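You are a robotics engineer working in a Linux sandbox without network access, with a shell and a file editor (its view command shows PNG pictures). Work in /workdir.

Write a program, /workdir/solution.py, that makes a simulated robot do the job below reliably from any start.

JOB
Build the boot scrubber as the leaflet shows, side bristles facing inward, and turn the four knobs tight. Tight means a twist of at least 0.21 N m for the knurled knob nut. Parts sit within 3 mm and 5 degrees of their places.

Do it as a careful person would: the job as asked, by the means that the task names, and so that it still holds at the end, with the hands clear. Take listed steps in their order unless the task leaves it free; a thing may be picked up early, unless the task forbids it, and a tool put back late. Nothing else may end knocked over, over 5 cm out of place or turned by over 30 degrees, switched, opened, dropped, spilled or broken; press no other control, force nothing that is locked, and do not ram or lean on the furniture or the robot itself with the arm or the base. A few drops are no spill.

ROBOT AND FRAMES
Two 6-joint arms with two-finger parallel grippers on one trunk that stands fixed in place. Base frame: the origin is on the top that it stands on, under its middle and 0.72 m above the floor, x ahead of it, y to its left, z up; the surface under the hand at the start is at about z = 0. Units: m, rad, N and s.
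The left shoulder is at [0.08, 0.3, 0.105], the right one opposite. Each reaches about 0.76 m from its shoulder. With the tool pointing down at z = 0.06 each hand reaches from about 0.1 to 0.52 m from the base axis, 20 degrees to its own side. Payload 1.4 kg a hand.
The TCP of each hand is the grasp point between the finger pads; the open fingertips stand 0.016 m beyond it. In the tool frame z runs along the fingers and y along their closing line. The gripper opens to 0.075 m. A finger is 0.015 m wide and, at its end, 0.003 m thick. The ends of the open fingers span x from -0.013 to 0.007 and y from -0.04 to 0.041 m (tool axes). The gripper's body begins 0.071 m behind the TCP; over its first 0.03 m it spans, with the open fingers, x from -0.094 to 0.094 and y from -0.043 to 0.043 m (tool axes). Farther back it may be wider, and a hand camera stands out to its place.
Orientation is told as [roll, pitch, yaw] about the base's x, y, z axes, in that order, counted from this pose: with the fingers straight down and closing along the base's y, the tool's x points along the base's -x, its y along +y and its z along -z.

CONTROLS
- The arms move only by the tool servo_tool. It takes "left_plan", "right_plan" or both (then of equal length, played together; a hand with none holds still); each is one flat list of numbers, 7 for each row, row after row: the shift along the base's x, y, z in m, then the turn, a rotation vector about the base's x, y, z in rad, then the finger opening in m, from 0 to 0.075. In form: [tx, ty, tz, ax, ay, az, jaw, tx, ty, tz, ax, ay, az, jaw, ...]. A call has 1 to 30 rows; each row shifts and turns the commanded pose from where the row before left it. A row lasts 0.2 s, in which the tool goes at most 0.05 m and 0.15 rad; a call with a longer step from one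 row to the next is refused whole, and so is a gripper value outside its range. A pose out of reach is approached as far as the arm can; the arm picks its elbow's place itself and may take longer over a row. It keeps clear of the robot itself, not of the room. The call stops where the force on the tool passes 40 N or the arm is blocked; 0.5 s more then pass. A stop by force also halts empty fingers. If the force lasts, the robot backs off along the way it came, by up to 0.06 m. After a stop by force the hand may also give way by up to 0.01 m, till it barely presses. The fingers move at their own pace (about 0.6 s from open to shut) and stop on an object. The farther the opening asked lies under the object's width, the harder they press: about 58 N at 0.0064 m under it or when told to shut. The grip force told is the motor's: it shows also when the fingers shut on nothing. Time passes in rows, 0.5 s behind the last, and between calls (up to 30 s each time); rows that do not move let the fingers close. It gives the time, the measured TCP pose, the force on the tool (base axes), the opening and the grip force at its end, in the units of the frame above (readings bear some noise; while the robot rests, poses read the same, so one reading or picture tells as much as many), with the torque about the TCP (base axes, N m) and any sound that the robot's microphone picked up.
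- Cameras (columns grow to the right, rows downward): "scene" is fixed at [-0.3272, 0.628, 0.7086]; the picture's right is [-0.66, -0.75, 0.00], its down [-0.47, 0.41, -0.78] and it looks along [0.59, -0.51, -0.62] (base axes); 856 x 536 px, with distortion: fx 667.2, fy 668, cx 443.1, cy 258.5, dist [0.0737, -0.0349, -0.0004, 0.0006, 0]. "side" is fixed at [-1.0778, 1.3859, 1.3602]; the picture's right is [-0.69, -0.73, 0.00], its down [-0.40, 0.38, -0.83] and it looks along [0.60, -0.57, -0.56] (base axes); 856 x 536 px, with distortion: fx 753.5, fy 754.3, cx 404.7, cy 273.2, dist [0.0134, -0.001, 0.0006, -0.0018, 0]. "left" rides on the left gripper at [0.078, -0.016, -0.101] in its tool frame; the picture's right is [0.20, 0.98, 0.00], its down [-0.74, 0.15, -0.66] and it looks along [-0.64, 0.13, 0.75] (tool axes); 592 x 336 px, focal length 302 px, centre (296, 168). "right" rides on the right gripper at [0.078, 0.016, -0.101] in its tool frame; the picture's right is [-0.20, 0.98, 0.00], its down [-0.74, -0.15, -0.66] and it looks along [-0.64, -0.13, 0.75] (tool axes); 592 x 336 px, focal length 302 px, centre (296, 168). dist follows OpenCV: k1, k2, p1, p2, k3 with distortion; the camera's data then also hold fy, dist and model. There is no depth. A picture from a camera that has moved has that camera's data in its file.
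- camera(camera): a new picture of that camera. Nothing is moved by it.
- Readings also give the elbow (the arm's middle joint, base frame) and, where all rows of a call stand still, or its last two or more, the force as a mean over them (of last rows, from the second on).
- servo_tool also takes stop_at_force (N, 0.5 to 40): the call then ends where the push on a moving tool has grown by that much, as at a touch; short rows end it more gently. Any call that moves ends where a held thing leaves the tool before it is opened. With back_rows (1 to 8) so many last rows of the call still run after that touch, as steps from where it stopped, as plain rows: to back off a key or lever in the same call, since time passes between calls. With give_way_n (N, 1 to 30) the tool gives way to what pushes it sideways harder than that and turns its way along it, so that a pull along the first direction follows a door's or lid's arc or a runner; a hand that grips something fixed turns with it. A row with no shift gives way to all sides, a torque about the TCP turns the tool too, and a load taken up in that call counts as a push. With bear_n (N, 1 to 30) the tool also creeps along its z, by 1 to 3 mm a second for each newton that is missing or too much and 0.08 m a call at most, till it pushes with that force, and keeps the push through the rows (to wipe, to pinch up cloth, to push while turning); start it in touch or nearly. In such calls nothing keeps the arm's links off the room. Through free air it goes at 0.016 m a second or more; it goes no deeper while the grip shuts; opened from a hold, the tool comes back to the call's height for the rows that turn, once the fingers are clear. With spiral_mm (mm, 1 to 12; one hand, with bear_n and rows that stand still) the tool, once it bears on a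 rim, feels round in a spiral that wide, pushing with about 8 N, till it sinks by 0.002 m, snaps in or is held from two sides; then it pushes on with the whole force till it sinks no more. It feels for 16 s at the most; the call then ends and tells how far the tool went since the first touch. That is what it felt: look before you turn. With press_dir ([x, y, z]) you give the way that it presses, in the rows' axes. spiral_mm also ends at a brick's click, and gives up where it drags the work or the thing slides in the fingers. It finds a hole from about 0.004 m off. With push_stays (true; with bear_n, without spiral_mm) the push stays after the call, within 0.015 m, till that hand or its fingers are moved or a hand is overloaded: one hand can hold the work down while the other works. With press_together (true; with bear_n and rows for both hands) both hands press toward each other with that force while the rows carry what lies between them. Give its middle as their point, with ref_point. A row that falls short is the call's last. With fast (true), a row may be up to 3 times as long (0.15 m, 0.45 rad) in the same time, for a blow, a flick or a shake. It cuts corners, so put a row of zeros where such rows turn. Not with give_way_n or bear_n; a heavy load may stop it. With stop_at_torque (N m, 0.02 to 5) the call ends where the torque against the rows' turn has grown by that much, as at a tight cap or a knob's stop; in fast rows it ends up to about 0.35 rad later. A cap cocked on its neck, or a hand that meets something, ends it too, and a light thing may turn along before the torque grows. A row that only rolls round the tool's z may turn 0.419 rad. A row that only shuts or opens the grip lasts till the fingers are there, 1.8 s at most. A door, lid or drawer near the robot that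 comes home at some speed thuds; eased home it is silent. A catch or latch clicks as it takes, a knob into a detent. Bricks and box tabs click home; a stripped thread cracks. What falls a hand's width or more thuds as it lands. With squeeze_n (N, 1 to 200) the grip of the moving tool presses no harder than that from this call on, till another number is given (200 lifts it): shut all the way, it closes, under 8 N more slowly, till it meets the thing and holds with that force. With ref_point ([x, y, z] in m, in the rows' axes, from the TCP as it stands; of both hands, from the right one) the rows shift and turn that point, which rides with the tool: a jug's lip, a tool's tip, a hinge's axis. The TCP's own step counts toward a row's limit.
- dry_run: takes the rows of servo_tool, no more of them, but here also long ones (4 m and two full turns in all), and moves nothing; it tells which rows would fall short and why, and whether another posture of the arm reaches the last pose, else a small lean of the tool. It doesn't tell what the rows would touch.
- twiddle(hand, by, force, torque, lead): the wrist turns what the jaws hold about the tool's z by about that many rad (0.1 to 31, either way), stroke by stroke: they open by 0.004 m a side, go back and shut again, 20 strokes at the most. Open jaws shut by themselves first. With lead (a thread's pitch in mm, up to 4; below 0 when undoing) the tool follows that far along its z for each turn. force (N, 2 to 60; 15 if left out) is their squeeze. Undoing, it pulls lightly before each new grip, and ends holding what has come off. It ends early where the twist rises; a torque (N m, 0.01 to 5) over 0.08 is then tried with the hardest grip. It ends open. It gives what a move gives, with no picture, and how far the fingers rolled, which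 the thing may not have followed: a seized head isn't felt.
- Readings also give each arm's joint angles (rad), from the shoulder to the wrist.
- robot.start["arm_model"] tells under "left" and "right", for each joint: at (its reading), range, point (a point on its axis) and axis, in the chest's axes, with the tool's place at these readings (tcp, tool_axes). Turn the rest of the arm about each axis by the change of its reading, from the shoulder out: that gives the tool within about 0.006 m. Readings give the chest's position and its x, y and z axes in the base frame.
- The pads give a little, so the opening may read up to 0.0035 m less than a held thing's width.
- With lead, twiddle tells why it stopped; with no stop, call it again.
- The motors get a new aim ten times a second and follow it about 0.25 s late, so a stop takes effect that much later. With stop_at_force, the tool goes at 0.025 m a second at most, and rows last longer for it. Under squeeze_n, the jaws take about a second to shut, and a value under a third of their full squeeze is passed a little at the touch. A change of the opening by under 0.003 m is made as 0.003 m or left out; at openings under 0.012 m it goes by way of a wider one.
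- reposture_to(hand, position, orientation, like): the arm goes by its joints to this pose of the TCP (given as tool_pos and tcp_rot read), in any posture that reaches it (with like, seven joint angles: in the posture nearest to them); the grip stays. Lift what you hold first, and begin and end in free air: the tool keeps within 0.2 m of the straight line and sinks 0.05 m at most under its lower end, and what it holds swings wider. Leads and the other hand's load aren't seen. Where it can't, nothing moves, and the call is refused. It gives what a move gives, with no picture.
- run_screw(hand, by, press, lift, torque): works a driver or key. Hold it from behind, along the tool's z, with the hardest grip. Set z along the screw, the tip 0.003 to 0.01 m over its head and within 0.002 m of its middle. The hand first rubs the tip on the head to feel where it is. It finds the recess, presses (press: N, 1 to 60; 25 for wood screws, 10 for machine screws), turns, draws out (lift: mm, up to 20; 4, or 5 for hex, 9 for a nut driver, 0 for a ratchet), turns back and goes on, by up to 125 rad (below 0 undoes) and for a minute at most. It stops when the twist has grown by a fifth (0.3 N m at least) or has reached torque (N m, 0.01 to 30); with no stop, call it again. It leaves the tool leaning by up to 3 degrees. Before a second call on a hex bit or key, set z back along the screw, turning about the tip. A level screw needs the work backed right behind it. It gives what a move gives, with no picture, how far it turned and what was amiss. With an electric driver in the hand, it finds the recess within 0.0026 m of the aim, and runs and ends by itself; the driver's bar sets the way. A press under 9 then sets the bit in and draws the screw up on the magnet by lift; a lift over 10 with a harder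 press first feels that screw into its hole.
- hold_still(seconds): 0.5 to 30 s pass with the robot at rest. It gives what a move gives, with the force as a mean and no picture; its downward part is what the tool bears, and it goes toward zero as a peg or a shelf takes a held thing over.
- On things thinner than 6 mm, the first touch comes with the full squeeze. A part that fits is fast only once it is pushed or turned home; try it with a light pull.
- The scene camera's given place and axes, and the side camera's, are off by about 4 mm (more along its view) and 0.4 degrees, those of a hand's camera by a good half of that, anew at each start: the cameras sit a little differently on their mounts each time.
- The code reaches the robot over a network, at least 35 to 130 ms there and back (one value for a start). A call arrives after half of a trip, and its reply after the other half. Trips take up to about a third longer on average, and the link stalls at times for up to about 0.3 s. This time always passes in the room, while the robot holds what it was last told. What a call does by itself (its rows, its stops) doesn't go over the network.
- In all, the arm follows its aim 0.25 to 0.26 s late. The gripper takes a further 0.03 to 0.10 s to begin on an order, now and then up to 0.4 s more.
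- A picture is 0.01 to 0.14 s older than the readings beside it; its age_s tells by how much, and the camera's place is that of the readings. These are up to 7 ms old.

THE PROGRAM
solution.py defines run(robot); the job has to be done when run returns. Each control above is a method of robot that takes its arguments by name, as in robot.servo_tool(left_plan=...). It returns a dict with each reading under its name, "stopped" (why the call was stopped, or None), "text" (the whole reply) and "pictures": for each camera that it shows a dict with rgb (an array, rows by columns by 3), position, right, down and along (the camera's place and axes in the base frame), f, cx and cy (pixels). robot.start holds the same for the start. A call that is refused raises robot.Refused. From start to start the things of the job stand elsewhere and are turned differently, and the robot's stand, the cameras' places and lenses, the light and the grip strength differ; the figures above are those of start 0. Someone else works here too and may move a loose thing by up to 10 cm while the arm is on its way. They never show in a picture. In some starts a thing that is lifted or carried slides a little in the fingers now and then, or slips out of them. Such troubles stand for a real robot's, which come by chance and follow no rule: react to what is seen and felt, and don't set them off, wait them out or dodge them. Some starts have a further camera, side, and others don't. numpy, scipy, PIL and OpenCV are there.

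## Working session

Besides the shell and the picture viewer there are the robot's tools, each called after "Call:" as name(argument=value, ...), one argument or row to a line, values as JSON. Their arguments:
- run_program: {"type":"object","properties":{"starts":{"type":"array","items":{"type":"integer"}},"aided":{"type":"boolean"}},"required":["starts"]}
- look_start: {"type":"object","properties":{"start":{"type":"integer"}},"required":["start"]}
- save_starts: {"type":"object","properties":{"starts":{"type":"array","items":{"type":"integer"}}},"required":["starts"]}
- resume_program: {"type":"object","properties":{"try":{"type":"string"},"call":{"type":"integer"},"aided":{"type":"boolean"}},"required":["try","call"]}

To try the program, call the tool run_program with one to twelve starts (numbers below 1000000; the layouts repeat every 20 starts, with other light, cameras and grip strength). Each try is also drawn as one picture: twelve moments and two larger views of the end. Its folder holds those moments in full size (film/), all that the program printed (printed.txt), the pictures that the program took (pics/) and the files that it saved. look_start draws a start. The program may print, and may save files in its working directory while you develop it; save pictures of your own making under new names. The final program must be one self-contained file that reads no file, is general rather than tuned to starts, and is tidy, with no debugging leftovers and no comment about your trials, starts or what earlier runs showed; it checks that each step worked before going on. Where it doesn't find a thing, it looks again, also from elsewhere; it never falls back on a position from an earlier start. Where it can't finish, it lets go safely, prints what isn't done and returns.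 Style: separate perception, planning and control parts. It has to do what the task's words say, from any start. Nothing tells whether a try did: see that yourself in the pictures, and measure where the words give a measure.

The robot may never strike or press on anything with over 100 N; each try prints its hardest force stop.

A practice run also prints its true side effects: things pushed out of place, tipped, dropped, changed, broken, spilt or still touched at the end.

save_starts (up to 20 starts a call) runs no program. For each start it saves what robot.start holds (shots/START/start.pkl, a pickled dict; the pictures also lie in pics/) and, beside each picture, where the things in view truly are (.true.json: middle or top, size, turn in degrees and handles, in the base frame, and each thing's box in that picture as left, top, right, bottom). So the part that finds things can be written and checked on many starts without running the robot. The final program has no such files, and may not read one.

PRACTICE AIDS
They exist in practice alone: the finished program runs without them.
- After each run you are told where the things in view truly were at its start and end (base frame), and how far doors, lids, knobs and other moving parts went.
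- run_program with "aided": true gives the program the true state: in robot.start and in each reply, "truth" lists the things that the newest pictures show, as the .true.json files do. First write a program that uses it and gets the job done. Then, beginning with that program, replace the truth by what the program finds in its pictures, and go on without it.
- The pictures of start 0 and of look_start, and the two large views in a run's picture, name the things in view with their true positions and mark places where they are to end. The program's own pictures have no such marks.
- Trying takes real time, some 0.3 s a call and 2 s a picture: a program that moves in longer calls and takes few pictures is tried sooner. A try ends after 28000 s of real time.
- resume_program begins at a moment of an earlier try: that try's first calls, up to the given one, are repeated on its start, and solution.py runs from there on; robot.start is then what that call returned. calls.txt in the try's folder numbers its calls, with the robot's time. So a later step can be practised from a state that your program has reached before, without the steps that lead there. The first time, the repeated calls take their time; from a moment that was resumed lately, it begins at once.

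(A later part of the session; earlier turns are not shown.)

```bash
cd /workdir; wc -l src/*.py solution.py; ls dev; ls runs | tail -5; cat dev/build.sh
```

```text
   218 src/a_geometry.py
    77 src/b_shapes.py
   173 src/c_fit.py
   158 src/d_find.py
   139 src/d_kit.py
   165 src/e_kin.py
   206 src/f_plan.py
   196 src/g_transfer.py
   136 src/h_arm.py
   286 src/i_scout.py
   356 src/j_build.py
  2177 solution.py
  4287 total
G.pkl
base0.py
build.sh
cal.pkl
cal1.py
cal2.pkl
cal2.py
cal3.py
cal4.py
cal5.py
core.py
ed.py
eng0.py
geo1.pkl
geo1.py
geo2.pkl
geo2.py
geo3.py
geo4.py
geo5.py
harness.py
kin0.py
lay.py
nt.sh
rec.py
rp.py
sv.py
t1.py
t10.py
t11.py
t12.py
t13.py
t14.py
t15.py
t2.py
t3.py
t4.py
t5.py
t6.py
t7.py
t8.py
t9.py
vw.py
x1.py
x2.py
x3.py
x4.py
x_common.py
012_start3
013_start3
014_start3
015_start3
016_start3
#!/bin/bash
# build.sh : development build with harness ; build.sh final : release build
cd /workdir
if [ "$1" = final ]; then cat src/[a-z]_*.py | grep -v '#DBG$' | sed 's/#REL //' > solution.py; else cat src/[a-z]_*.py dev/harness.py "${@/#/dev/}" > solution.py; fi
python -m py_compile solution.py && wc -l solution.py
```

```bash
cd /workdir; cat src/j_build.py
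```

```text
# =============================================================================
# Control: the job
# =============================================================================

class Builder:
    """Takes the parts and fits them, checking each step."""

    ATTEMPTS = 12           # legs and setbacks for one seat
    GRIP = 50               # N
    CLEARANCE = 3.5 * MM    # under a part while it is lined up
    OFFSETS = [(0, 0), (0, 0), (1.2, 0), (-1.2, 0), (0, 1), (0, -1), (2.4, 0), (-2.4, 0), (3.6, 0), (-3.6, 0)]

    def __init__(self, robot):
        self.link = Link(robot)
        self.arms = [Arm(self.link, side) for side in ("left", "right")]
        self.scout = Scout(self.link, self.arms)
        self.scene = self.scout.scene
        self.setbacks = Counter()       # that each part, and each pair of reach and grasp, has led to

    def arm_of(self, reach):
        return self.scout.use(next(arm for arm in self.arms if arm.reach is reach))

    # ---- a part in the hand

    def pick(self, arm, part, grasp, stop):
        part.pose = stop.pose
        hold, planned = inverse(stop.pose) @ stop.tool, part.middle
        arm.jaw = min(grasp.width + 2 * TAKE_GAP, OPEN)
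        arm.travel(arm.reach.hover(stop.tool, 0.04, 0.07), self.scene.terrain())
        self.scout.check_around(arm, part)
        arm.go(drawn_back(part.pose @ hold, 0.024))
        self.scout.check_around(arm, part)
        tool = part.pose @ hold
        if np.linalg.norm(part.middle - planned) > 0.012 or arm.calibration.solve(tool)[1] < 0:
            part.pose = settled(part.kind, part.pose)
            raise Setback(f"the {part.kind.name} has moved")
        arm.go(drawn_back(tool, 0.02), tool, step=0.012, touching=True)
        note('down', to_twist(inverse(tool) @ arm.pose) / SC)  #DBG
        if gap(arm.pose, tool)[0] > 5 * MM:
            raise Setback(f"the fingers didn't get round the {part.kind.name}")
        short = from_twist(to_twist(inverse(arm.pose) @ tool) * [1, 0, 1, 0, 1, 0])     # the pads put the rest right
        arm.grip(0, squeeze_n=self.GRIP)
        note('shut', arm.opening / MM, grasp.width / MM)  #DBG
        arm.load, arm.held, arm.origin = part, short @ inverse(grasp.pose), arm.pose
        if part.kind in (SOLE, BLUE_SIDE) and abs(carry(part.pose, part.kind.shape.corners)[:, 2] - BOARD_TOP).min() < 4 * MM:
            self.scene.vacant += [part.middle[:2]] * all(np.linalg.norm(part.middle[:2] - at) > 0.03 for at in self.scene.vacant)
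        arm.go(arm.reach.hover(tool, 0.04, 0.06), step=0.02)
        self.feel(arm, grasp.width)
        self.see_load(arm, arm.look(), 2.0)

    def feel(self, arm, width):
        if not width - 7 * MM < arm.opening < width + 4 * MM:
            raise Setback(f"the {arm.load.kind.name} isn't in the fingers as it should be")

    def see_load(self, arm, view, doubt=1.0):
        """Measures how the part lies in the fingers."""
        part, tool = arm.load, arm.pose
        prior = spread_about(np.eye(4), arm.held, doubt * np.array([1.5, 0.7, 1.5]), doubt * np.array([0.8, 2, 0.8]))
        fit = locate(part.kind, tool @ arm.held, prior, [view], self.scene.bodies(part))
        if fit.support < 0.55:
            fit = max(fit, locate(part.kind, tool @ arm.held, 9 * prior, [view], self.scene.bodies(part), 25), key=lambda fit: fit.support)
        note('  load', part.kind.name, round(fit.support, 2), round(fit.amount), to_twist(inverse(tool) @ fit.pose @ inverse(arm.held)) / SC)  #DBG
        if fit.support < 0.4:
            raise Setback(f"the {part.kind.name} doesn't show in the fingers")
        part.pose, arm.held = fit.pose, inverse(tool) @ fit.pose
        view.riders.append(part.body)

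    def measure(self, arm):
        """The motion from where the held part seems to be to where it is, and that true pose."""
        view = arm.look()
        self.see_load(arm, view)
        correction = self.scout.base_in(arm, view, arm.load)
        if correction is None:
            raise Setback("the base isn't where it was")
        return correction, correction @ arm.load.pose

    def release(self, arm):
        part = arm.load
        part.pose = arm.pose @ arm.held
        arm.grip(arm.opening + 2 * RELEASE_GAP + 1.5 * MM)
        arm.load = None
        return part

    def set_down(self, arm, stop, measure=True):
        arm.travel(arm.reach.hover(stop.tool, 0.04, 0.06), self.scene.terrain(arm.load))
        if measure:
            self.see_load(arm, arm.look())
        tool = stop.pose @ inverse(arm.held)
        arm.settle(shift(z=0.008) @ tool, step=0.02)
        arm.go(shift(z=-1 * MM) @ tool, step=0.004, touching=True)
        part = self.release(arm)
        arm.go(drawn_back(tool, 0.02), arm.reach.hover(tool, 0.04, 0.06), step=0.02)
        if stop.topples or not self.scout.confirm(part, arm.look()):
            self.scout.lose(part)
        part.pose = settled(part.kind, part.pose)

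    # ---- fitting

    def line_up(self, arm, target):
        """Brings the held part to a pose over the base. Gives the tool's pose for that, and the correction of `measure`."""
        kind = arm.load.kind
        tolerance = (0.5 if kind is NUT else 0.8 if kind is SPACER else 1.2) * MM
        for _ in range(5):
            correction, pose = self.measure(arm)
            goal = inverse(correction) @ target @ inverse(arm.held)
            misses = carry(pose, kind.marks) - carry(target, kind.marks)
            note('  line', (misses / MM).round(1).tolist(), rotation_vector(pose[:3, :3] @ target[:3, :3].T) / DEG)  #DBG
            if np.linalg.norm(misses[:, :2], axis=1).max() < tolerance and np.abs(misses[:, 2]).max() < 2.5 * MM:
                break
            arm.settle(goal, step=0.02)
        return goal, correction

    def offsets(self, arm):
        """Shifts to try, most of them along the camera's line of sight, where its measure is weakest."""
        sight = arm.pose[:3, :3] @ arm.reach.mount[:3, 3]
        axes = rotation(UP * np.arctan2(sight[1], sight[0]))
        return [frame(axes[:, :2] @ offset * MM) for offset in self.OFFSETS]

    def enter(self, arm, stop):
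        """Gets the held part started on its studs or between its ribs. Gives the motion that corrects the tool's poses."""
        kind = arm.load.kind
        entry = shift(z=kind.entry - stop.pose[2, 3]) @ stop.pose
        heights = (0.012, 0.028) if len(kind.holes) else (0.04, 0.05)
        depth, enough = (7 * MM, 1.5 * MM) if kind is NUT else (11 * MM, 3 * MM if kind is SOLE else 5 * MM)
        arm.travel(arm.reach.hover(entry @ inverse(arm.held), *heights), self.scene.terrain(arm.load))
        correction, _ = self.measure(arm)
        arm.settle(inverse(correction) @ shift(z=self.CLEARANCE) @ entry @ inverse(arm.held), step=0.02)
        for offset in self.offsets(arm):
            target = offset @ shift(z=self.CLEARANCE) @ entry
            goal, correction = self.line_up(arm, target)
            arm.go(shift(z=-self.CLEARANCE - depth) @ goal, step=0.004, touching=True)
            pose = self.measure(arm)[1]
            reached = kind.entry - carry(pose, kind.marks)[:, 2].max()
            note('peck', kind.name, offset[:2, 3] / MM, 'seen', (kind.entry - carry(pose, kind.marks)[:, 2]) / MM, 'at', (pose[:2, 3] - entry[:2, 3]) / MM)  #DBG
            if reached > enough and np.linalg.norm((pose - target)[:2, 3]) < 3 * MM:
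                return correction
            arm.go(shift(z=2 * MM) @ goal, step=0.008)
        raise Setback(f"the {kind.name} doesn't go on")

    def lower(self, arm, tool):
        """Slides the held part down its studs till the tool is at a pose, and rocks it free where it catches."""
        def height():
            return (arm.pose - tool)[2, 3]

        offsets = self.offsets(arm)[1:]
        while offsets:
            goal = max(height() - 0.03, -1.5 * MM)
            arm.go(offsets[0] @ shift(z=goal) @ tool, step=0.012, touching=True)
            note('  lower', round(goal / MM), to_twist(inverse(shift(z=goal) @ tool) @ arm.pose) / SC, round((height() - goal) / MM, 1), arm.reading('wrist_force'))  #DBG
            if height() - goal > 11 * MM:
                offsets.pop(0)
                arm.go(shift(z=height() + 8 * MM) @ tool, step=0.012, touching=True)
            elif goal < 0:
                return
        raise Setback(f"the {arm.load.kind.name} sticks on its way down")

    def fit_on(self, arm, stop):
        kind = arm.load.kind
        tool = inverse(self.enter(arm, stop)) @ stop.pose @ inverse(arm.held)
        if len(kind.holes):
            self.lower(arm, tool)
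        else:
            for way in (-3.5, 3.5, 0):
                arm.go(frame(way * MM * stop.seat[:3, 0] - 3 * MM * UP) @ tool, step=0.006, touching=True)
        part = self.release(arm)
        part.pose, part.fitted = shift(z=stop.seat[2, 3] - stop.pose[2, 3]) @ stop.pose, True
        arm.go(shift(z=0.02) @ tool, step=0.012, touching=True)
        arm.rise(self.scene.terrain())
        self.scout.inspect(part)

    # ---- knobs

    def swing(self, arm, tool, axis, angle, rise=0.0, **options):
        """Turns the tool about the upright through a point, and gives the pose that it is sent to."""
        poses = [shift(z=rise * share) @ turn_about(axis, UP * angle * share) @ tool
                 for share in np.linspace(0, 1, int(abs(angle) / 0.15) + 2)[1:]]
        stop = arm.move(*poses, **options)
        return poses[-1], stop

    def start_knob(self, arm, stop):
        """Turns the held knob onto its thread, and lets go of it once it holds against a pull."""
        for _ in range(3):
            correction = self.enter(arm, stop)
            free = inverse(correction) @ stop.pose @ inverse(arm.held)
            axis = (free @ arm.held)[:3, 3]
            tool, _ = self.swing(arm, shift(z=-7 * MM) @ free, axis, -FIRST_TURN, touching=True)
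            arm.go(shift(z=13 * MM) @ tool, step=0.004, touching=True)
            height = self.measure(arm)[1][2, 3] - NUT.entry
            note('pull', height / MM, (arm.pose @ arm.held)[2, 3] / MM)  #DBG
            if height < 0:
                arm.go(shift(z=4 * MM) @ tool, step=0.004, touching=True)
                part = self.release(arm)
                part.pose, part.fitted = frame([*stop.seat[:2, 3], NUT.entry - 3.5 * MM]), True
                arm.grip(KNOB_OPENING)
                arm.go(arm.reach.hover(arm.pose, 0.015, 0.04), step=0.02)
                return
            arm.go(arm.reach.hover(arm.pose, 0.008, 0.02), step=0.01)
        raise Setback("the knob doesn't take the thread")

    def see_knob(self, arm, knob):
        """Where the hand's camera has a knob on its stud, in terms of the arm's own poses."""
        view = arm.look()
        fit = locate(NUT, knob.pose, spread((2, 2, 2), (0.7, 0.7, 0)), [view], self.scene.bodies(knob))
        correction = self.scout.base_in(arm, view)
        if correction is None:
            raise Setback("the base isn't where it was")
        true = correction @ fit.pose
        note('knob', round(fit.support, 2), round(fit.amount), (fit.pose - knob.pose)[:3, 3] / MM, 'true', true[:3, 3] / MM)  #DBG
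        if fit.support < 0.4:
            knob.fitted = False
            self.scout.lose(knob)
            raise Setback("the knob isn't on its stud")
        knob.pose = shift(z=true[2, 3] - knob.pose[2, 3]) @ knob.pose
        return fit.pose[:3, 3]

    def tighten(self, knob):
        seat = frame([*knob.pose[:2, 3], NUT.seats[0][2, 3]])
        stroke = longest_stroke([arm.reach for arm in self.arms], seat, self.scene.terrain(knob))
        if stroke is None:
            raise Failure("a knob is out of reach")
        arm = self.arm_of(stroke.reach)
        note('stroke', arm.side, NUT.grasps.index(stroke.grasp), stroke.first / DEG, stroke.angle / DEG)  #DBG
        arm.jaw = KNOB_OPENING
        axis = knob.pose[:3, 3]
        arm.travel(arm.reach.hover(level(*axis, stroke.first) @ stroke.grasp.pose, 0.018, 0.04), self.scene.terrain())
        for count in range(int(16 * 2 * np.pi / stroke.angle)):
            if count % 4 == 0:
                axis = self.see_knob(arm, knob)
            tool = level(*axis, stroke.first) @ stroke.grasp.pose
            arm.settle(tool, step=0.015)
            arm.grip(0, squeeze_n=self.TURNING_GRIP)
            fall = PITCH * stroke.angle / (2 * np.pi)
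            end, stop = self.swing(arm, tool, axis, -stroke.angle, -fall, touching=True, stop_at_torque=self.TORQUE)
            lag = rotation_vector(arm.pose[:3, :3] @ end[:3, :3].T)
            note('turn', count, stop, 'lag', lag / DEG, 'off', (arm.pose @ inverse(stroke.grasp.pose))[:3, 3] / MM - axis / MM, 'M', arm.reading('wrist_torque'), 'jt', jt(arm), 'open', arm.opening / MM)  #DBG
            arm.grip(KNOB_OPENING)
            if stop:
                self.see_knob(arm, knob)
                if knob.pose[2, 3] < seat[2, 3] + 2 * MM:
                    knob.tight = True
                    arm.go(arm.reach.hover(arm.pose, 0.018, 0.04), step=0.02)
                    return
            turned = stroke.angle - lag[2]
            axis = axis - UP * PITCH * turned / (2 * np.pi)
            knob.pose = shift(z=-PITCH * turned / (2 * np.pi)) @ knob.pose
            self.swing(arm, level(*axis, stroke.first - turned) @ stroke.grasp.pose, axis, turned)
        raise Setback("the knob doesn't get tight")

    TURNING_GRIP, TORQUE = 30, 0.4

    # ---- the whole

    def advance(self, kind):
        """Takes a part of a kind, and fits it or sets it down where it can be taken better."""
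        scene = self.scene
        if scene.missing() and (self.scout.interest.max() > 0.5 or not scene.loose(kind)):
            self.scout.find_missing(2 if scene.loose(kind) else 3)
        loose = scene.loose(kind)
        if not loose:
            raise Failure(f"no further {kind.name} was found")
        staged = [part for part in loose if part.middle[0] < STAGE_EDGE][:1]
        transfer = Transfer(kind, scene, scene.terrain(*staged))
        choice = transfer.choose([arm.reach for arm in self.arms], loose, self.setbacks)
        if choice is None:
            for part in loose:
                self.scout.lose(part)
            raise Setback(f"no way was found to take a {kind.name} to its seat")
        part, reach, grasp, stop = choice
        note('PICK', self.arm_of(reach).side, describe(part), 'grasp', kind.grasps.index(grasp), 'cost', round(transfer.cost, 1), round(stop.cost, 1))  #DBG
        try:
            self.convey(self.arm_of(reach), part, grasp, stop, transfer)
        except Setback:
            self.setbacks.update([part, (reach, grasp)])
            raise

    def convey(self, arm, part, grasp, stop, transfer):
        self.pick(arm, part, grasp, stop)
        transfer.terrain = self.scene.terrain(part)
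        stop = transfer.destination(arm.reach, Grasp(inverse(arm.held), grasp.width, precise=grasp.precise))
        if np.isinf(stop.cost):
            raise Setback(f"the {part.kind.name} can't be brought anywhere as it is held")
        note('TO', stop.seat is not None, stop.pose[:3, 3] / MM, round(stop.cost, 1))  #DBG
        if stop.seat is None:
            self.set_down(arm, stop)
        elif part.kind is NUT:
            self.start_knob(arm, stop)
        else:
            self.fit_on(arm, stop)

    def unload(self, arm):
        """Sets down what the hand holds, on the bare bench or else where it came from."""
        part = arm.load
        arm.grip(0)
        part.pose = arm.pose @ arm.held
        if arm.opening < 1.5 * MM:
            arm.load = None
            self.scout.lose(part)
            return
        transfer = Transfer(part.kind, self.scene, self.scene.terrain(part))
        stop = transfer.nearest_stage(arm.reach, Grasp(inverse(arm.held), arm.opening))
        if np.isinf(stop.cost):
            stop = Stop(0, shift(z=2 * MM) @ arm.origin @ arm.held, arm.origin)
        self.set_down(arm, stop, measure=False)

    def recover(self):
        """Frees the hands after a setback, and makes sure of the base."""
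        for _ in range(4):
            try:
                for arm in self.arms:
                    if arm.load:
                        self.unload(arm)
                    arm.rise(self.scene.terrain())
                self.scout.follow_base()
                return
            except Setback as setback:
                print(setback)
                note('SETBACK in recovery', setback)  #DBG
        raise Failure("the hands couldn't be freed")

    def loose_knobs(self):
        return [part for part in self.scene.parts if part.kind is NUT and part.fitted and not part.tight]

    def build(self):
        if self.scene.base is None:  #DBG
            self.scout.find_base(); checkpoint(self)  #DBG
        if not self.scene.parts:  #DBG
            self.scout.find_missing(3)  #DBG
        #REL self.scout.find_base()
        #REL self.scout.find_missing(3)
        for kind in KINDS:
            for _ in range(self.ATTEMPTS * len(kind.seats)):
                checkpoint(self)  #DBG
                try:
                    if self.loose_knobs():
                        self.tighten(self.loose_knobs()[0])
                    elif self.scene.open_seats(kind):
                        self.advance(kind)
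                    else:
                        break
                except Setback as setback:
                    print(f"{setback}; trying again")
                    note('SETBACK', setback)  #DBG
                    self.recover()
            else:
                raise Failure(f"the {kind.name}s couldn't all be fitted")
        for arm in self.arms:
            self.scout.park(arm)


def run(robot):
    builder = Builder(robot)
    try:
        builder.build()
        print("The boot scrubber is built and its four knobs are tight.")
    except Failure as failure:
        print(f"Not done: {failure}.")
```

```bash
cd /workdir; cat src/h_arm.py src/i_scout.py
```

```text
# =============================================================================
# Control of one arm
# =============================================================================

class Setback(Exception):
    """A step didn't work, but may when it is tried anew."""


class Failure(Exception):
    """The job can't be finished."""


class Link:
    """The robot with its newest readings."""

    def __init__(self, robot):
        self.robot, self.readings = robot, robot.start

    def call(self, name, **arguments):
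        self.readings = getattr(self.robot, name)(**arguments)
        return self.readings

    def picture(self, camera):
        return self.robot.camera(camera=camera)["pictures"][camera]


class Arm:
    """Moves one tool through true poses and takes its camera's pictures."""

    ROWS_A_CALL = 30

    def __init__(self, link, side):
        self.link, self.side = link, side
        start = link.robot.start
        self.calibration = Calibration(Chain(start["arm_model"][side], np.array(start["chest position"])))
        view = self.view(start["pictures"][side])
        self.reach = Reach(self.calibration, inverse(self.pose) @ view.pose, view)
        self.jaw = OPEN
        self.load, self.held = None, None       # the part in the fingers, and its pose in the tool's frame
        self.origin = None                      # the tool's pose when it took that part
        self.aim = self.read_pose       # where the tool would come to rest, as read, with nothing in its way

    def reading(self, name):
        return np.array(self.link.readings[f"{self.side}_{name}"])

    @property
    def joints(self):
        return self.reading("joint angles")[JOINTS]

    @property
    def read_pose(self):
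        return frame(self.reading("tool_pos"), Rotation.from_euler("xyz", self.reading("tcp_rot")).as_matrix() @ TOOL_DOWN)

    @property
    def pose(self):
        return self.calibration.correction(self.joints) @ self.read_pose

    @property
    def opening(self):
        return float(self.reading("opening"))

    def play(self, rows, **options):
        """Sends rows of (shift, turn, jaw), and tells why they were stopped, if they were."""
        for first in range(0, len(rows), self.ROWS_A_CALL):
            plan = [float(value) for row in rows[first:first + self.ROWS_A_CALL] for value in row]
            reply = self.link.call("servo_tool", **{f"{self.side}_plan": plan}, **options)
            if reply["stopped"] or "out of reach" in reply["text"]:
                return reply["stopped"] or "out of reach"
        return None

    def rows(self, poses, step=0.04, swing=0.13):
        """Rows that go through true poses, easing in and out."""
        path = [self.aim] + [self.calibration.reading(pose) for pose in poses]
        lengths = [np.max(np.divide(gap(a, b), (step, swing))) + 1e-6 for a, b in zip(path, path[1:])]
        marks = np.r_[0, np.cumsum(lengths)]
        for count in itertools.count(1):
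            paces = np.minimum(np.minimum(np.arange(count) + 1, count - np.arange(count)) * 0.4, 1)
            if paces.sum() >= marks[-1]:
                break
        places = np.interp(np.cumsum(paces) / paces.sum() * marks[-1], marks, np.arange(len(marks)))
        stops = path[:1] + [blend(path[int(p)], path[min(int(p) + 1, len(poses))], p % 1) for p in places]
        return [[*(b[:3, 3] - a[:3, 3]), *rotation_vector(b[:3, :3] @ a[:3, :3].T), self.jaw] for a, b in zip(stops, stops[1:])]

    def move(self, *poses, step=0.04, swing=0.13, rest=0, touching=False, **options):
        """Goes through true poses. With `touching`, something may hold the tool off the last one."""
        stop = self.play(self.rows(poses, step, swing) + [[0] * 6 + [self.jaw]] * rest, **options)
        self.aim = blend(self.calibration.reading(poses[-1]), self.read_pose, 1 if stop else 0 if touching else 0.7)
        return stop

    def go(self, *poses, **options):
        """A move that nothing should stop."""
        stop = self.move(*poses, **options)
        if stop:
            raise Setback(f"the {self.side} arm was stopped: {stop}")

    def points(self):
        """Points all over the hand and its load, in the tool's frame."""
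        points = self.reach.hand(max(self.jaw, self.opening))
        return np.vstack([points, carry(self.held, self.load.kind.shape.skin)]) if self.load else points

    def rise(self, terrain):
        """Goes straight up, if the hand or its load isn't clear of everything."""
        goal = self.reach.above(self.pose, self.points(), terrain)
        if gap(goal, self.pose)[0] > 1 * MM:
            note('rise', self.side, (goal - self.pose)[2, 3] / MM)  #DBG
            self.go(shift(z=2 * MM) @ goal, step=0.015, touching=True)

    def travel(self, goal, terrain, margin=0.02):
        self.rise(terrain)
        path = self.reach.route(self.joints, goal, self.points(), terrain, margin)
        note('travel', self.side, goal[:3, 3] / MM, path and len(path))  #DBG
        if path is None:
            raise Setback(f"the {self.side} arm has no free way")
        self.go(*path)

    def settle(self, goal, **options):
        """Goes to a pose in free air, and makes good what the joints' friction leaves."""
        for _ in range(3):
            self.go(goal, **options)
            distance, angle = gap(self.pose, goal)
            if distance < 1 * MM and angle < 0.6 * DEG or distance > 6 * MM:
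                break

    def grip(self, jaw, **options):
        self.jaw = float(np.clip(jaw, 0, OPEN))
        return self.play([[0] * 6 + [self.jaw]], **options)

    def view(self, picture):
        tool = self.pose
        return View(picture, self.calibration.camera(self.joints, camera_pose(picture)),
                    [*fingers(tool, self.opening), (PALM, tool)])

    def look(self):
        return self.view(self.link.picture(self.side))


# =============================================================================
# Control: keeping track of the things on the bench
# =============================================================================

class Scout:
    """Finds the base and the parts, and lets one arm at a time work."""

    SIGHTINGS = 8
    PARKING_ANGLE = 0.45
    SLIDING = spread((8, 8, 0), (0, 0, 3))      # of a base that may have been pushed

    def __init__(self, link, arms):
        self.link, self.arms = link, arms
        self.scene = Scene([arm.calibration.chain.foot for arm in arms])
        self.parked = set()
        self.visited = []       # the tools' poses at the lookouts
        x, y = np.meshgrid(*[np.arange(low + 0.03, high - 0.03, 0.025) for low, high in BENCH.T])
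        self.grid = np.c_[x.ravel(), y.ravel(), np.full(x.size, 0.02)]
        self.interest = np.zeros(len(self.grid))    # in each point of the grid

    def park(self, arm):
        if arm not in self.parked:
            foot = arm.calibration.chain.foot
            pose = turn_about(foot, UP * np.sign(foot[1]) * self.PARKING_ANGLE) @ arm.calibration.tool(arm.reach.high)
            arm.travel(pose, self.scene.terrain())
            self.parked.add(arm)

    def use(self, arm):
        for other in self.arms:
            if other is not arm:
                self.park(other)
        self.parked.discard(arm)
        return arm

    def visit(self, arm, lookout, terrain):
        """The view from a lookout with the fingers open, or None if the arm doesn't get there."""
        arm.jaw = OPEN
        try:
            self.use(arm).travel(arm.reach.lookouts[lookout], terrain, 0.028)
        except Setback as setback:
            print(setback)
            return None
        self.visited.append(arm.pose)
        return arm.look()

    def view_of(self, points, *without):
        """An arm and its view from where it sees some points, and the base as well."""
        terrain, options = self.scene.terrain(), []
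        bodies = [(shape, inverse(pose)) for shape, pose in self.scene.bodies(*without) if shape is not BASE]
        for arm in self.arms:
            reach = arm.reach
            efforts = reach.effort(arm.joints, arm.calibration.solve(reach.lookouts)[0]) + 25 * (arm in self.parked)
            merits = reach.sights(reach.lookouts, points).mean(1) * reach.random.uniform(0.85, 1, len(efforts))
            merits *= (0.2 + np.minimum(reach.sights(reach.lookouts, self.scene.marks).mean(1), 0.4)) * (1 - 0.01 * efforts)
            for tool in self.visited[-2:]:
                merits *= np.minimum(0.3 + np.linalg.norm((reach.lookouts - tool)[:, :3] @ reach.mount[:, 3], axis=1) / 0.15, 1)
            for lookout in reach.best_lookouts(merits, terrain, 0.03, 12):
                eye = (reach.lookouts[lookout] @ reach.mount)[:3, 3]
                hidden = np.any([shape.hides(carry(back, eye), carry(back, points)) for shape, back in bodies], 0)
                options.append((merits[lookout] * (1 - hidden.mean()), arm, lookout))
        for _, arm, lookout in sorted(options, key=lambda option: -option[0])[:4]:
            view = self.visit(arm, lookout, terrain)
            if view:
                return arm, view
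        raise Setback("no place to look from was reached")

    # ---- the base

    def guess_base(self):
        """Poses that the base may have, as the scene camera shows it."""
        picture = self.link.picture("scene")
        chart = Chart([View(picture, camera_pose(picture))], np.array([[0, -0.35], [0.62, 0.45]]))
        return [pose for _, pose in chart.peaks(BASE, np.eye(4), np.arange(-90, 90, 3) * DEG, 3)]

    def calibrate(self, arm):
        """Looks at the base from all round to learn the arm's errors, and tells whether that worked."""
        calibration, reach, base = arm.calibration, arm.reach, self.scene.base
        terrain, joints = self.scene.terrain(), calibration.solve(reach.lookouts)[0]
        shares = np.minimum(reach.sights(reach.lookouts, self.scene.marks).mean(1), 0.45)
        misses = 0
        while len(calibration.sightings) < self.SIGHTINGS and misses < 4 + len(calibration.sightings):
            early = len(calibration.sightings) < 2
            merits = shares + 0.2 * reach.random.random(len(shares)) - early * (reach.lookouts[:, 2, 3] < 0.19)
            lookout = max(reach.best_lookouts(merits, terrain, 0.03, 60), key=lambda i: (
                calibration.lesson(joints[i], reach.lookouts[i] @ reach.mount, base) - 0.06 * reach.effort(arm.joints, joints[i])))
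            view = self.visit(arm, lookout, terrain)
            fit = view and self.sight_base(view, calibration.doubt(arm.joints, view.pose, base), 75 if early else 45)
            note('sight', arm.side, fit and (round(fit.support, 2), round(fit.amount), to_twist(inverse(base) @ fit.pose) / SC))  #DBG
            if fit and fit.support > 0.73 and fit.amount > 100:
                calibration.record(arm.joints, view.pose, fit)
                calibration.learn(base)
            else:
                misses += 1
                shares[lookout] = -1
        return len(calibration.sightings) >= self.SIGHTINGS - 2

    def sight_base(self, view, doubt, reach, *without):
        """The best fit of the base that lies within `reach` pixels of where it is expected."""
        base, bodies = self.scene.base, [part.body for part in self.scene.parts if part not in without]
        fits = [fit_shape(BASE, start, doubt + spread(2, 0.5), [view], bodies, (6, 4, 3, 2, 1.3, 1, 1), base)
                for start in [base, *snap(view, BASE, base, reach, 3)]]
        return max(fits, key=lambda fit: fit.support)

    def find_base(self):
        """Finds the base, and calibrates the arms against it."""
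        scene = self.scene
        for arm in self.arms:
            arm.go(shift(z=0.05) @ turn_about(arm.pose[:3, 3], -0.3 * Y_AXIS) @ arm.pose)
            self.park(arm)
        for guess in itertools.chain.from_iterable(self.guess_base() for _ in range(2)):
            note('guess', guess[:3, 3] / MM, heading(guess) / DEG)  #DBG
            scene.base = scene.leaflet = guess
            if all(self.calibrate(arm) for arm in self.arms):
                break
            for arm in self.arms:
                arm.calibration.forget()
        else:
            raise Failure("the scrubber's base wasn't found")
        calibrations = [arm.calibration for arm in self.arms]
        read = np.mean([calibration.chain.foot for calibration in calibrations], 0) * [1, 1, 0]
        true = np.mean([carry(calibration.seat, calibration.chain.foot) for calibration in calibrations], 0)
        stand = level(*true[:2], 0, np.mean([calibration.yaw for calibration in calibrations])) @ frame(-read)
        scene.base = scene.leaflet = inverse(stand) @ scene.base
        for calibration in calibrations:
            calibration.learn(scene.base)
            note('cal', calibration.values / np.r_[[DEG] * 9, SC, SC])  #DBG
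        note('base', scene.base[:3, 3] / MM, heading(scene.base) / DEG)  #DBG
        aside = np.abs(carry(inverse(scene.base), self.grid)[:, 1]) > 0.12
        self.interest = 1.0 * (aside & (self.grid[:, 0] > 0.1) & (self.grid[:, 0] < 0.57))

    def base_in(self, arm, view, *without):
        """The motion that takes what a view shows to its place against the base; None if the base has moved."""
        base, bodies = self.scene.base, [part.body for part in self.scene.parts if part not in without]
        if outline(view, BASE, base, bodies).weights.sum() < 20:
            return np.eye(4)
        doubt = 4 * arm.calibration.sensitivity(arm.joints, view.pose, base)[1] + spread(1.2, (0.12, 0.12, 0.2))
        fit = fit_shape(BASE, base, doubt, [view], bodies, widths=(4, 3, 2, 1.3, 1, 1))
        if fit.support < 0.75:
            other = self.sight_base(view, doubt + self.SLIDING, 45, *without)
            fit = other if other.support > fit.support + 0.1 else fit
        note('   base', round(fit.support, 2), round(fit.amount), to_twist(inverse(base) @ fit.pose) / SC, round(self.slide(fit.pose) / MM, 1))  #DBG
        return base @ inverse(fit.pose) if fit.support > 0.55 and self.slide(fit.pose) < 4 * MM else None

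    def slide(self, pose):
        """How far the studs would have slid if the base stood at a pose."""
        studs = np.c_[STUDS, np.full(4, STUD_TOP / 2)] * MM
        return np.linalg.norm((carry(pose, studs) - carry(self.scene.base, studs))[:, :2], axis=1).max()

    def follow_base(self):
        """Makes sure of where the base stands, and finds it anew if it has moved."""
        scene = self.scene
        known = scene.base

        def guesses():
            yield known
            yield from self.guess_base()

        for guess in guesses():
            scene.move_base(guess)
            seen = 0
            for attempt in range(6):
                arm, view = self.view_of(scene.marks)
                doubt = 4 * arm.calibration.doubt(arm.joints, view.pose, scene.base) + spread(0.3, 0.05)
                fit = self.sight_base(view, doubt + self.SLIDING, 60)
                note('follow', round(fit.support, 2), round(fit.amount), to_twist(inverse(scene.base) @ fit.pose) / SC)  #DBG
                if fit.support > 0.66 and fit.amount > 80:
                    twist = self.SLIDING @ np.linalg.solve(doubt + self.SLIDING, to_twist(inverse(scene.base) @ fit.pose))
                    seen += 1
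                    pose = scene.base @ from_twist(twist / seen)
                    if scene.base is known and self.slide(pose) < 1.5 * MM:
                        return
                    scene.move_base(pose)
                    if seen == 4:
                        note('BASE NOW', pose[:3, 3] / MM, heading(pose) / DEG)  #DBG
                        return
                elif attempt - seen >= 2:
                    break
        raise Failure("the scrubber's base was lost from sight")

    # ---- loose parts

    def sweep(self, arm, mine):
        """Views that between them show what is of interest among some points of the grid."""
        reach, terrain, views = arm.reach, self.scene.terrain(), []
        sights, joints = reach.sights(reach.lookouts, self.grid[mine]), arm.calibration.solve(reach.lookouts)[0]
        for _ in range(int(np.clip(self.interest[mine].sum() / 40, 3, 8))):
            gains = sights @ self.interest[mine] * (1 - 0.008 * reach.effort(arm.joints, joints))
            lookout = reach.best_lookouts(gains * reach.random.uniform(0.95, 1, len(gains)), terrain, 0.03)[0]
            view = self.visit(arm, lookout, terrain)
            self.interest[mine] *= 1 - 0.6 * sights[lookout]
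            views += [view] if view else []
        return views

    def search(self, floors):
        """Looks for the missing parts wherever there is interest, lying at any of some heights."""
        scene, finds = self.scene, []
        distances = [np.linalg.norm(self.grid - arm.calibration.chain.foot, axis=1) for arm in self.arms]
        fixed = Terrain([*scene.fixtures, (LEAFLET, scene.leaflet)]).room(np.array([*map(frame, self.grid)]), np.zeros((1, 3))) <= 0
        self.interest[fixed | (np.min(distances, 0) > 0.6) | (np.min(distances, 0) < 0.07)] = 0
        for arm, distance in sorted(zip(self.arms, distances), key=lambda pair: pair[0] in self.parked):
            mine = (distance == np.min(distances, 0)) & (self.interest > 0.2)
            views = self.sweep(arm, mine) if self.interest[mine].sum() > 12 else []
            if views:
                area = np.array([self.grid[mine].min(0) - 0.07, self.grid[mine].max(0) + 0.07])[:, :2]
                chart = Chart(views, area)
                solid = [body for body in scene.bodies() if body[0] is not BASE] + [(BASE, scene.base)]
                for kind, count in scene.missing().items():
                    fits = spot(kind, chart, solid, count, floors)
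                    solid += [(kind.shape, fit.pose) for fit in fits[:count] if fit.merit > SURE]
                    for fit in fits:
                        refuted = sum(overlaps(kind.shape, fit.pose, [body]) for body in scene.phantoms if body[0] is kind.shape)
                        on_bench = ((fit.pose[:2, 3] > BENCH[0]) & (fit.pose[:2, 3] < BENCH[1])).all()
                        finds.append((fit.merit * on_bench / (1 + refuted), kind, fit))
        for merit, kind, fit in sorted(finds, key=lambda find: -find[0]):
            wanted = kind in scene.missing() and merit > LIKELY and not overlaps(kind.shape, fit.pose, scene.bodies())
            if wanted:
                scene.parts.append(Part(kind, settled(kind, fit.pose)))
            note('find' if wanted else 'skip', kind.name, round(merit, 2), round(fit.support, 2), describe(Part(kind, fit.pose)))  #DBG

    def find_missing(self, rounds):
        """Searches till no part is missing, from the second round on all over the bench."""
        for attempt in range(rounds):
            if self.scene.missing():
                self.interest += 0.5 * (attempt > 0 or self.interest.max() < 0.5)
                self.search((0, BOARD_TOP, 0.026, 0.05)[:2 + 2 * (attempt > 0)])
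        self.interest *= 0.3

    def lose(self, part):
        """Forgets a part that isn't where it was thought to be, and raises the interest around there."""
        self.scene.parts.remove(part)
        self.interest += np.clip(2 - np.linalg.norm((self.grid - part.middle)[:, :2], axis=1) / (0.08 + part.kind.shape.box.max() / 2), 0, 1)

    def confirm(self, part, view, refine=True):
        """Tells whether a view shows a loose part, and fits it anew if it has shifted or is to be refined."""
        bodies, centre = self.scene.bodies(part), frame(part.middle)
        fit = locate(part.kind, part.pose, spread_about(centre, part.pose, 1.3, (0.5, 0.5, 0.7)), [view], bodies, 1)
        if fit.support < 0.75:
            other = locate(part.kind, part.pose, spread_about(centre, part.pose, (4, 4, 2.5), (3, 3, 4)), [view], bodies)
            if other.support > fit.support + 0.1:
                fit, refine = other, True
        note('confirm', part.kind.name, round(fit.support, 2), round(fit.amount), (carry(fit.pose, part.kind.shape.middle) - part.middle) / MM, rotation_vector(fit.pose[:3, :3] @ part.pose[:3, :3].T) / DEG)  #DBG
        if fit.support > 0.5 and refine:
            part.pose = fit.pose
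        return fit.support > 0.5

    def check_around(self, arm, target):
        """Makes sure that the part under the hand and its neighbours are still where they were."""
        view, gone = arm.look(), []
        for part in list(self.scene.parts):
            shown = outline(view, part.kind.shape, part.pose, self.scene.bodies(part)).weights.sum()
            near = part.kind.shape.distance(carry(inverse(part.pose), target.middle[None]))[0] < 0.08
            if (part is target or near and not part.fitted and shown > 30) and not self.confirm(part, view, part is target):
                self.lose(part)
                self.scene.phantoms.append(part.body)
                gone.append(part.kind.name)
        if gone:
            raise Setback(f"not where it was seen: {', '.join(gone)}")

    # ---- fitted parts

    def inspect(self, part):
        """Makes sure that a part lies on the seat that it was let go over."""
        kind, best = part.kind, None
        for _ in range(3):
            arm, view = self.view_of(carry(part.pose, kind.shape.points[::4]), part)
            correction = self.base_in(arm, view)
            if correction is None or self.slide(correction @ self.scene.base) > 2.5 * MM:
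                self.follow_base()
                continue
            view.pose = correction @ view.pose
            prior = spread_about(frame(part.middle), part.pose, (1.5, 1.5, 4), (2, 2, 1))
            fit = locate(kind, part.pose, prior, [view], self.scene.bodies(part))
            misses = np.linalg.norm(carry(fit.pose, kind.marks) - carry(part.pose, kind.marks), axis=1)
            note('VERIFY', kind.name, round(fit.support, 2), round(fit.amount), (fit.pose - part.pose)[:3, 3] / MM, misses / MM)  #DBG
            if fit.support > 0.5:
                if misses.max() < 3.5 * MM:
                    return
                best = fit
        part.fitted = False
        if best is None:
            self.lose(part)
            raise Setback(f"the {kind.name} doesn't show on its seat")
        part.pose = best.pose
        raise Setback(f"the {kind.name} isn't down on its seat")
```

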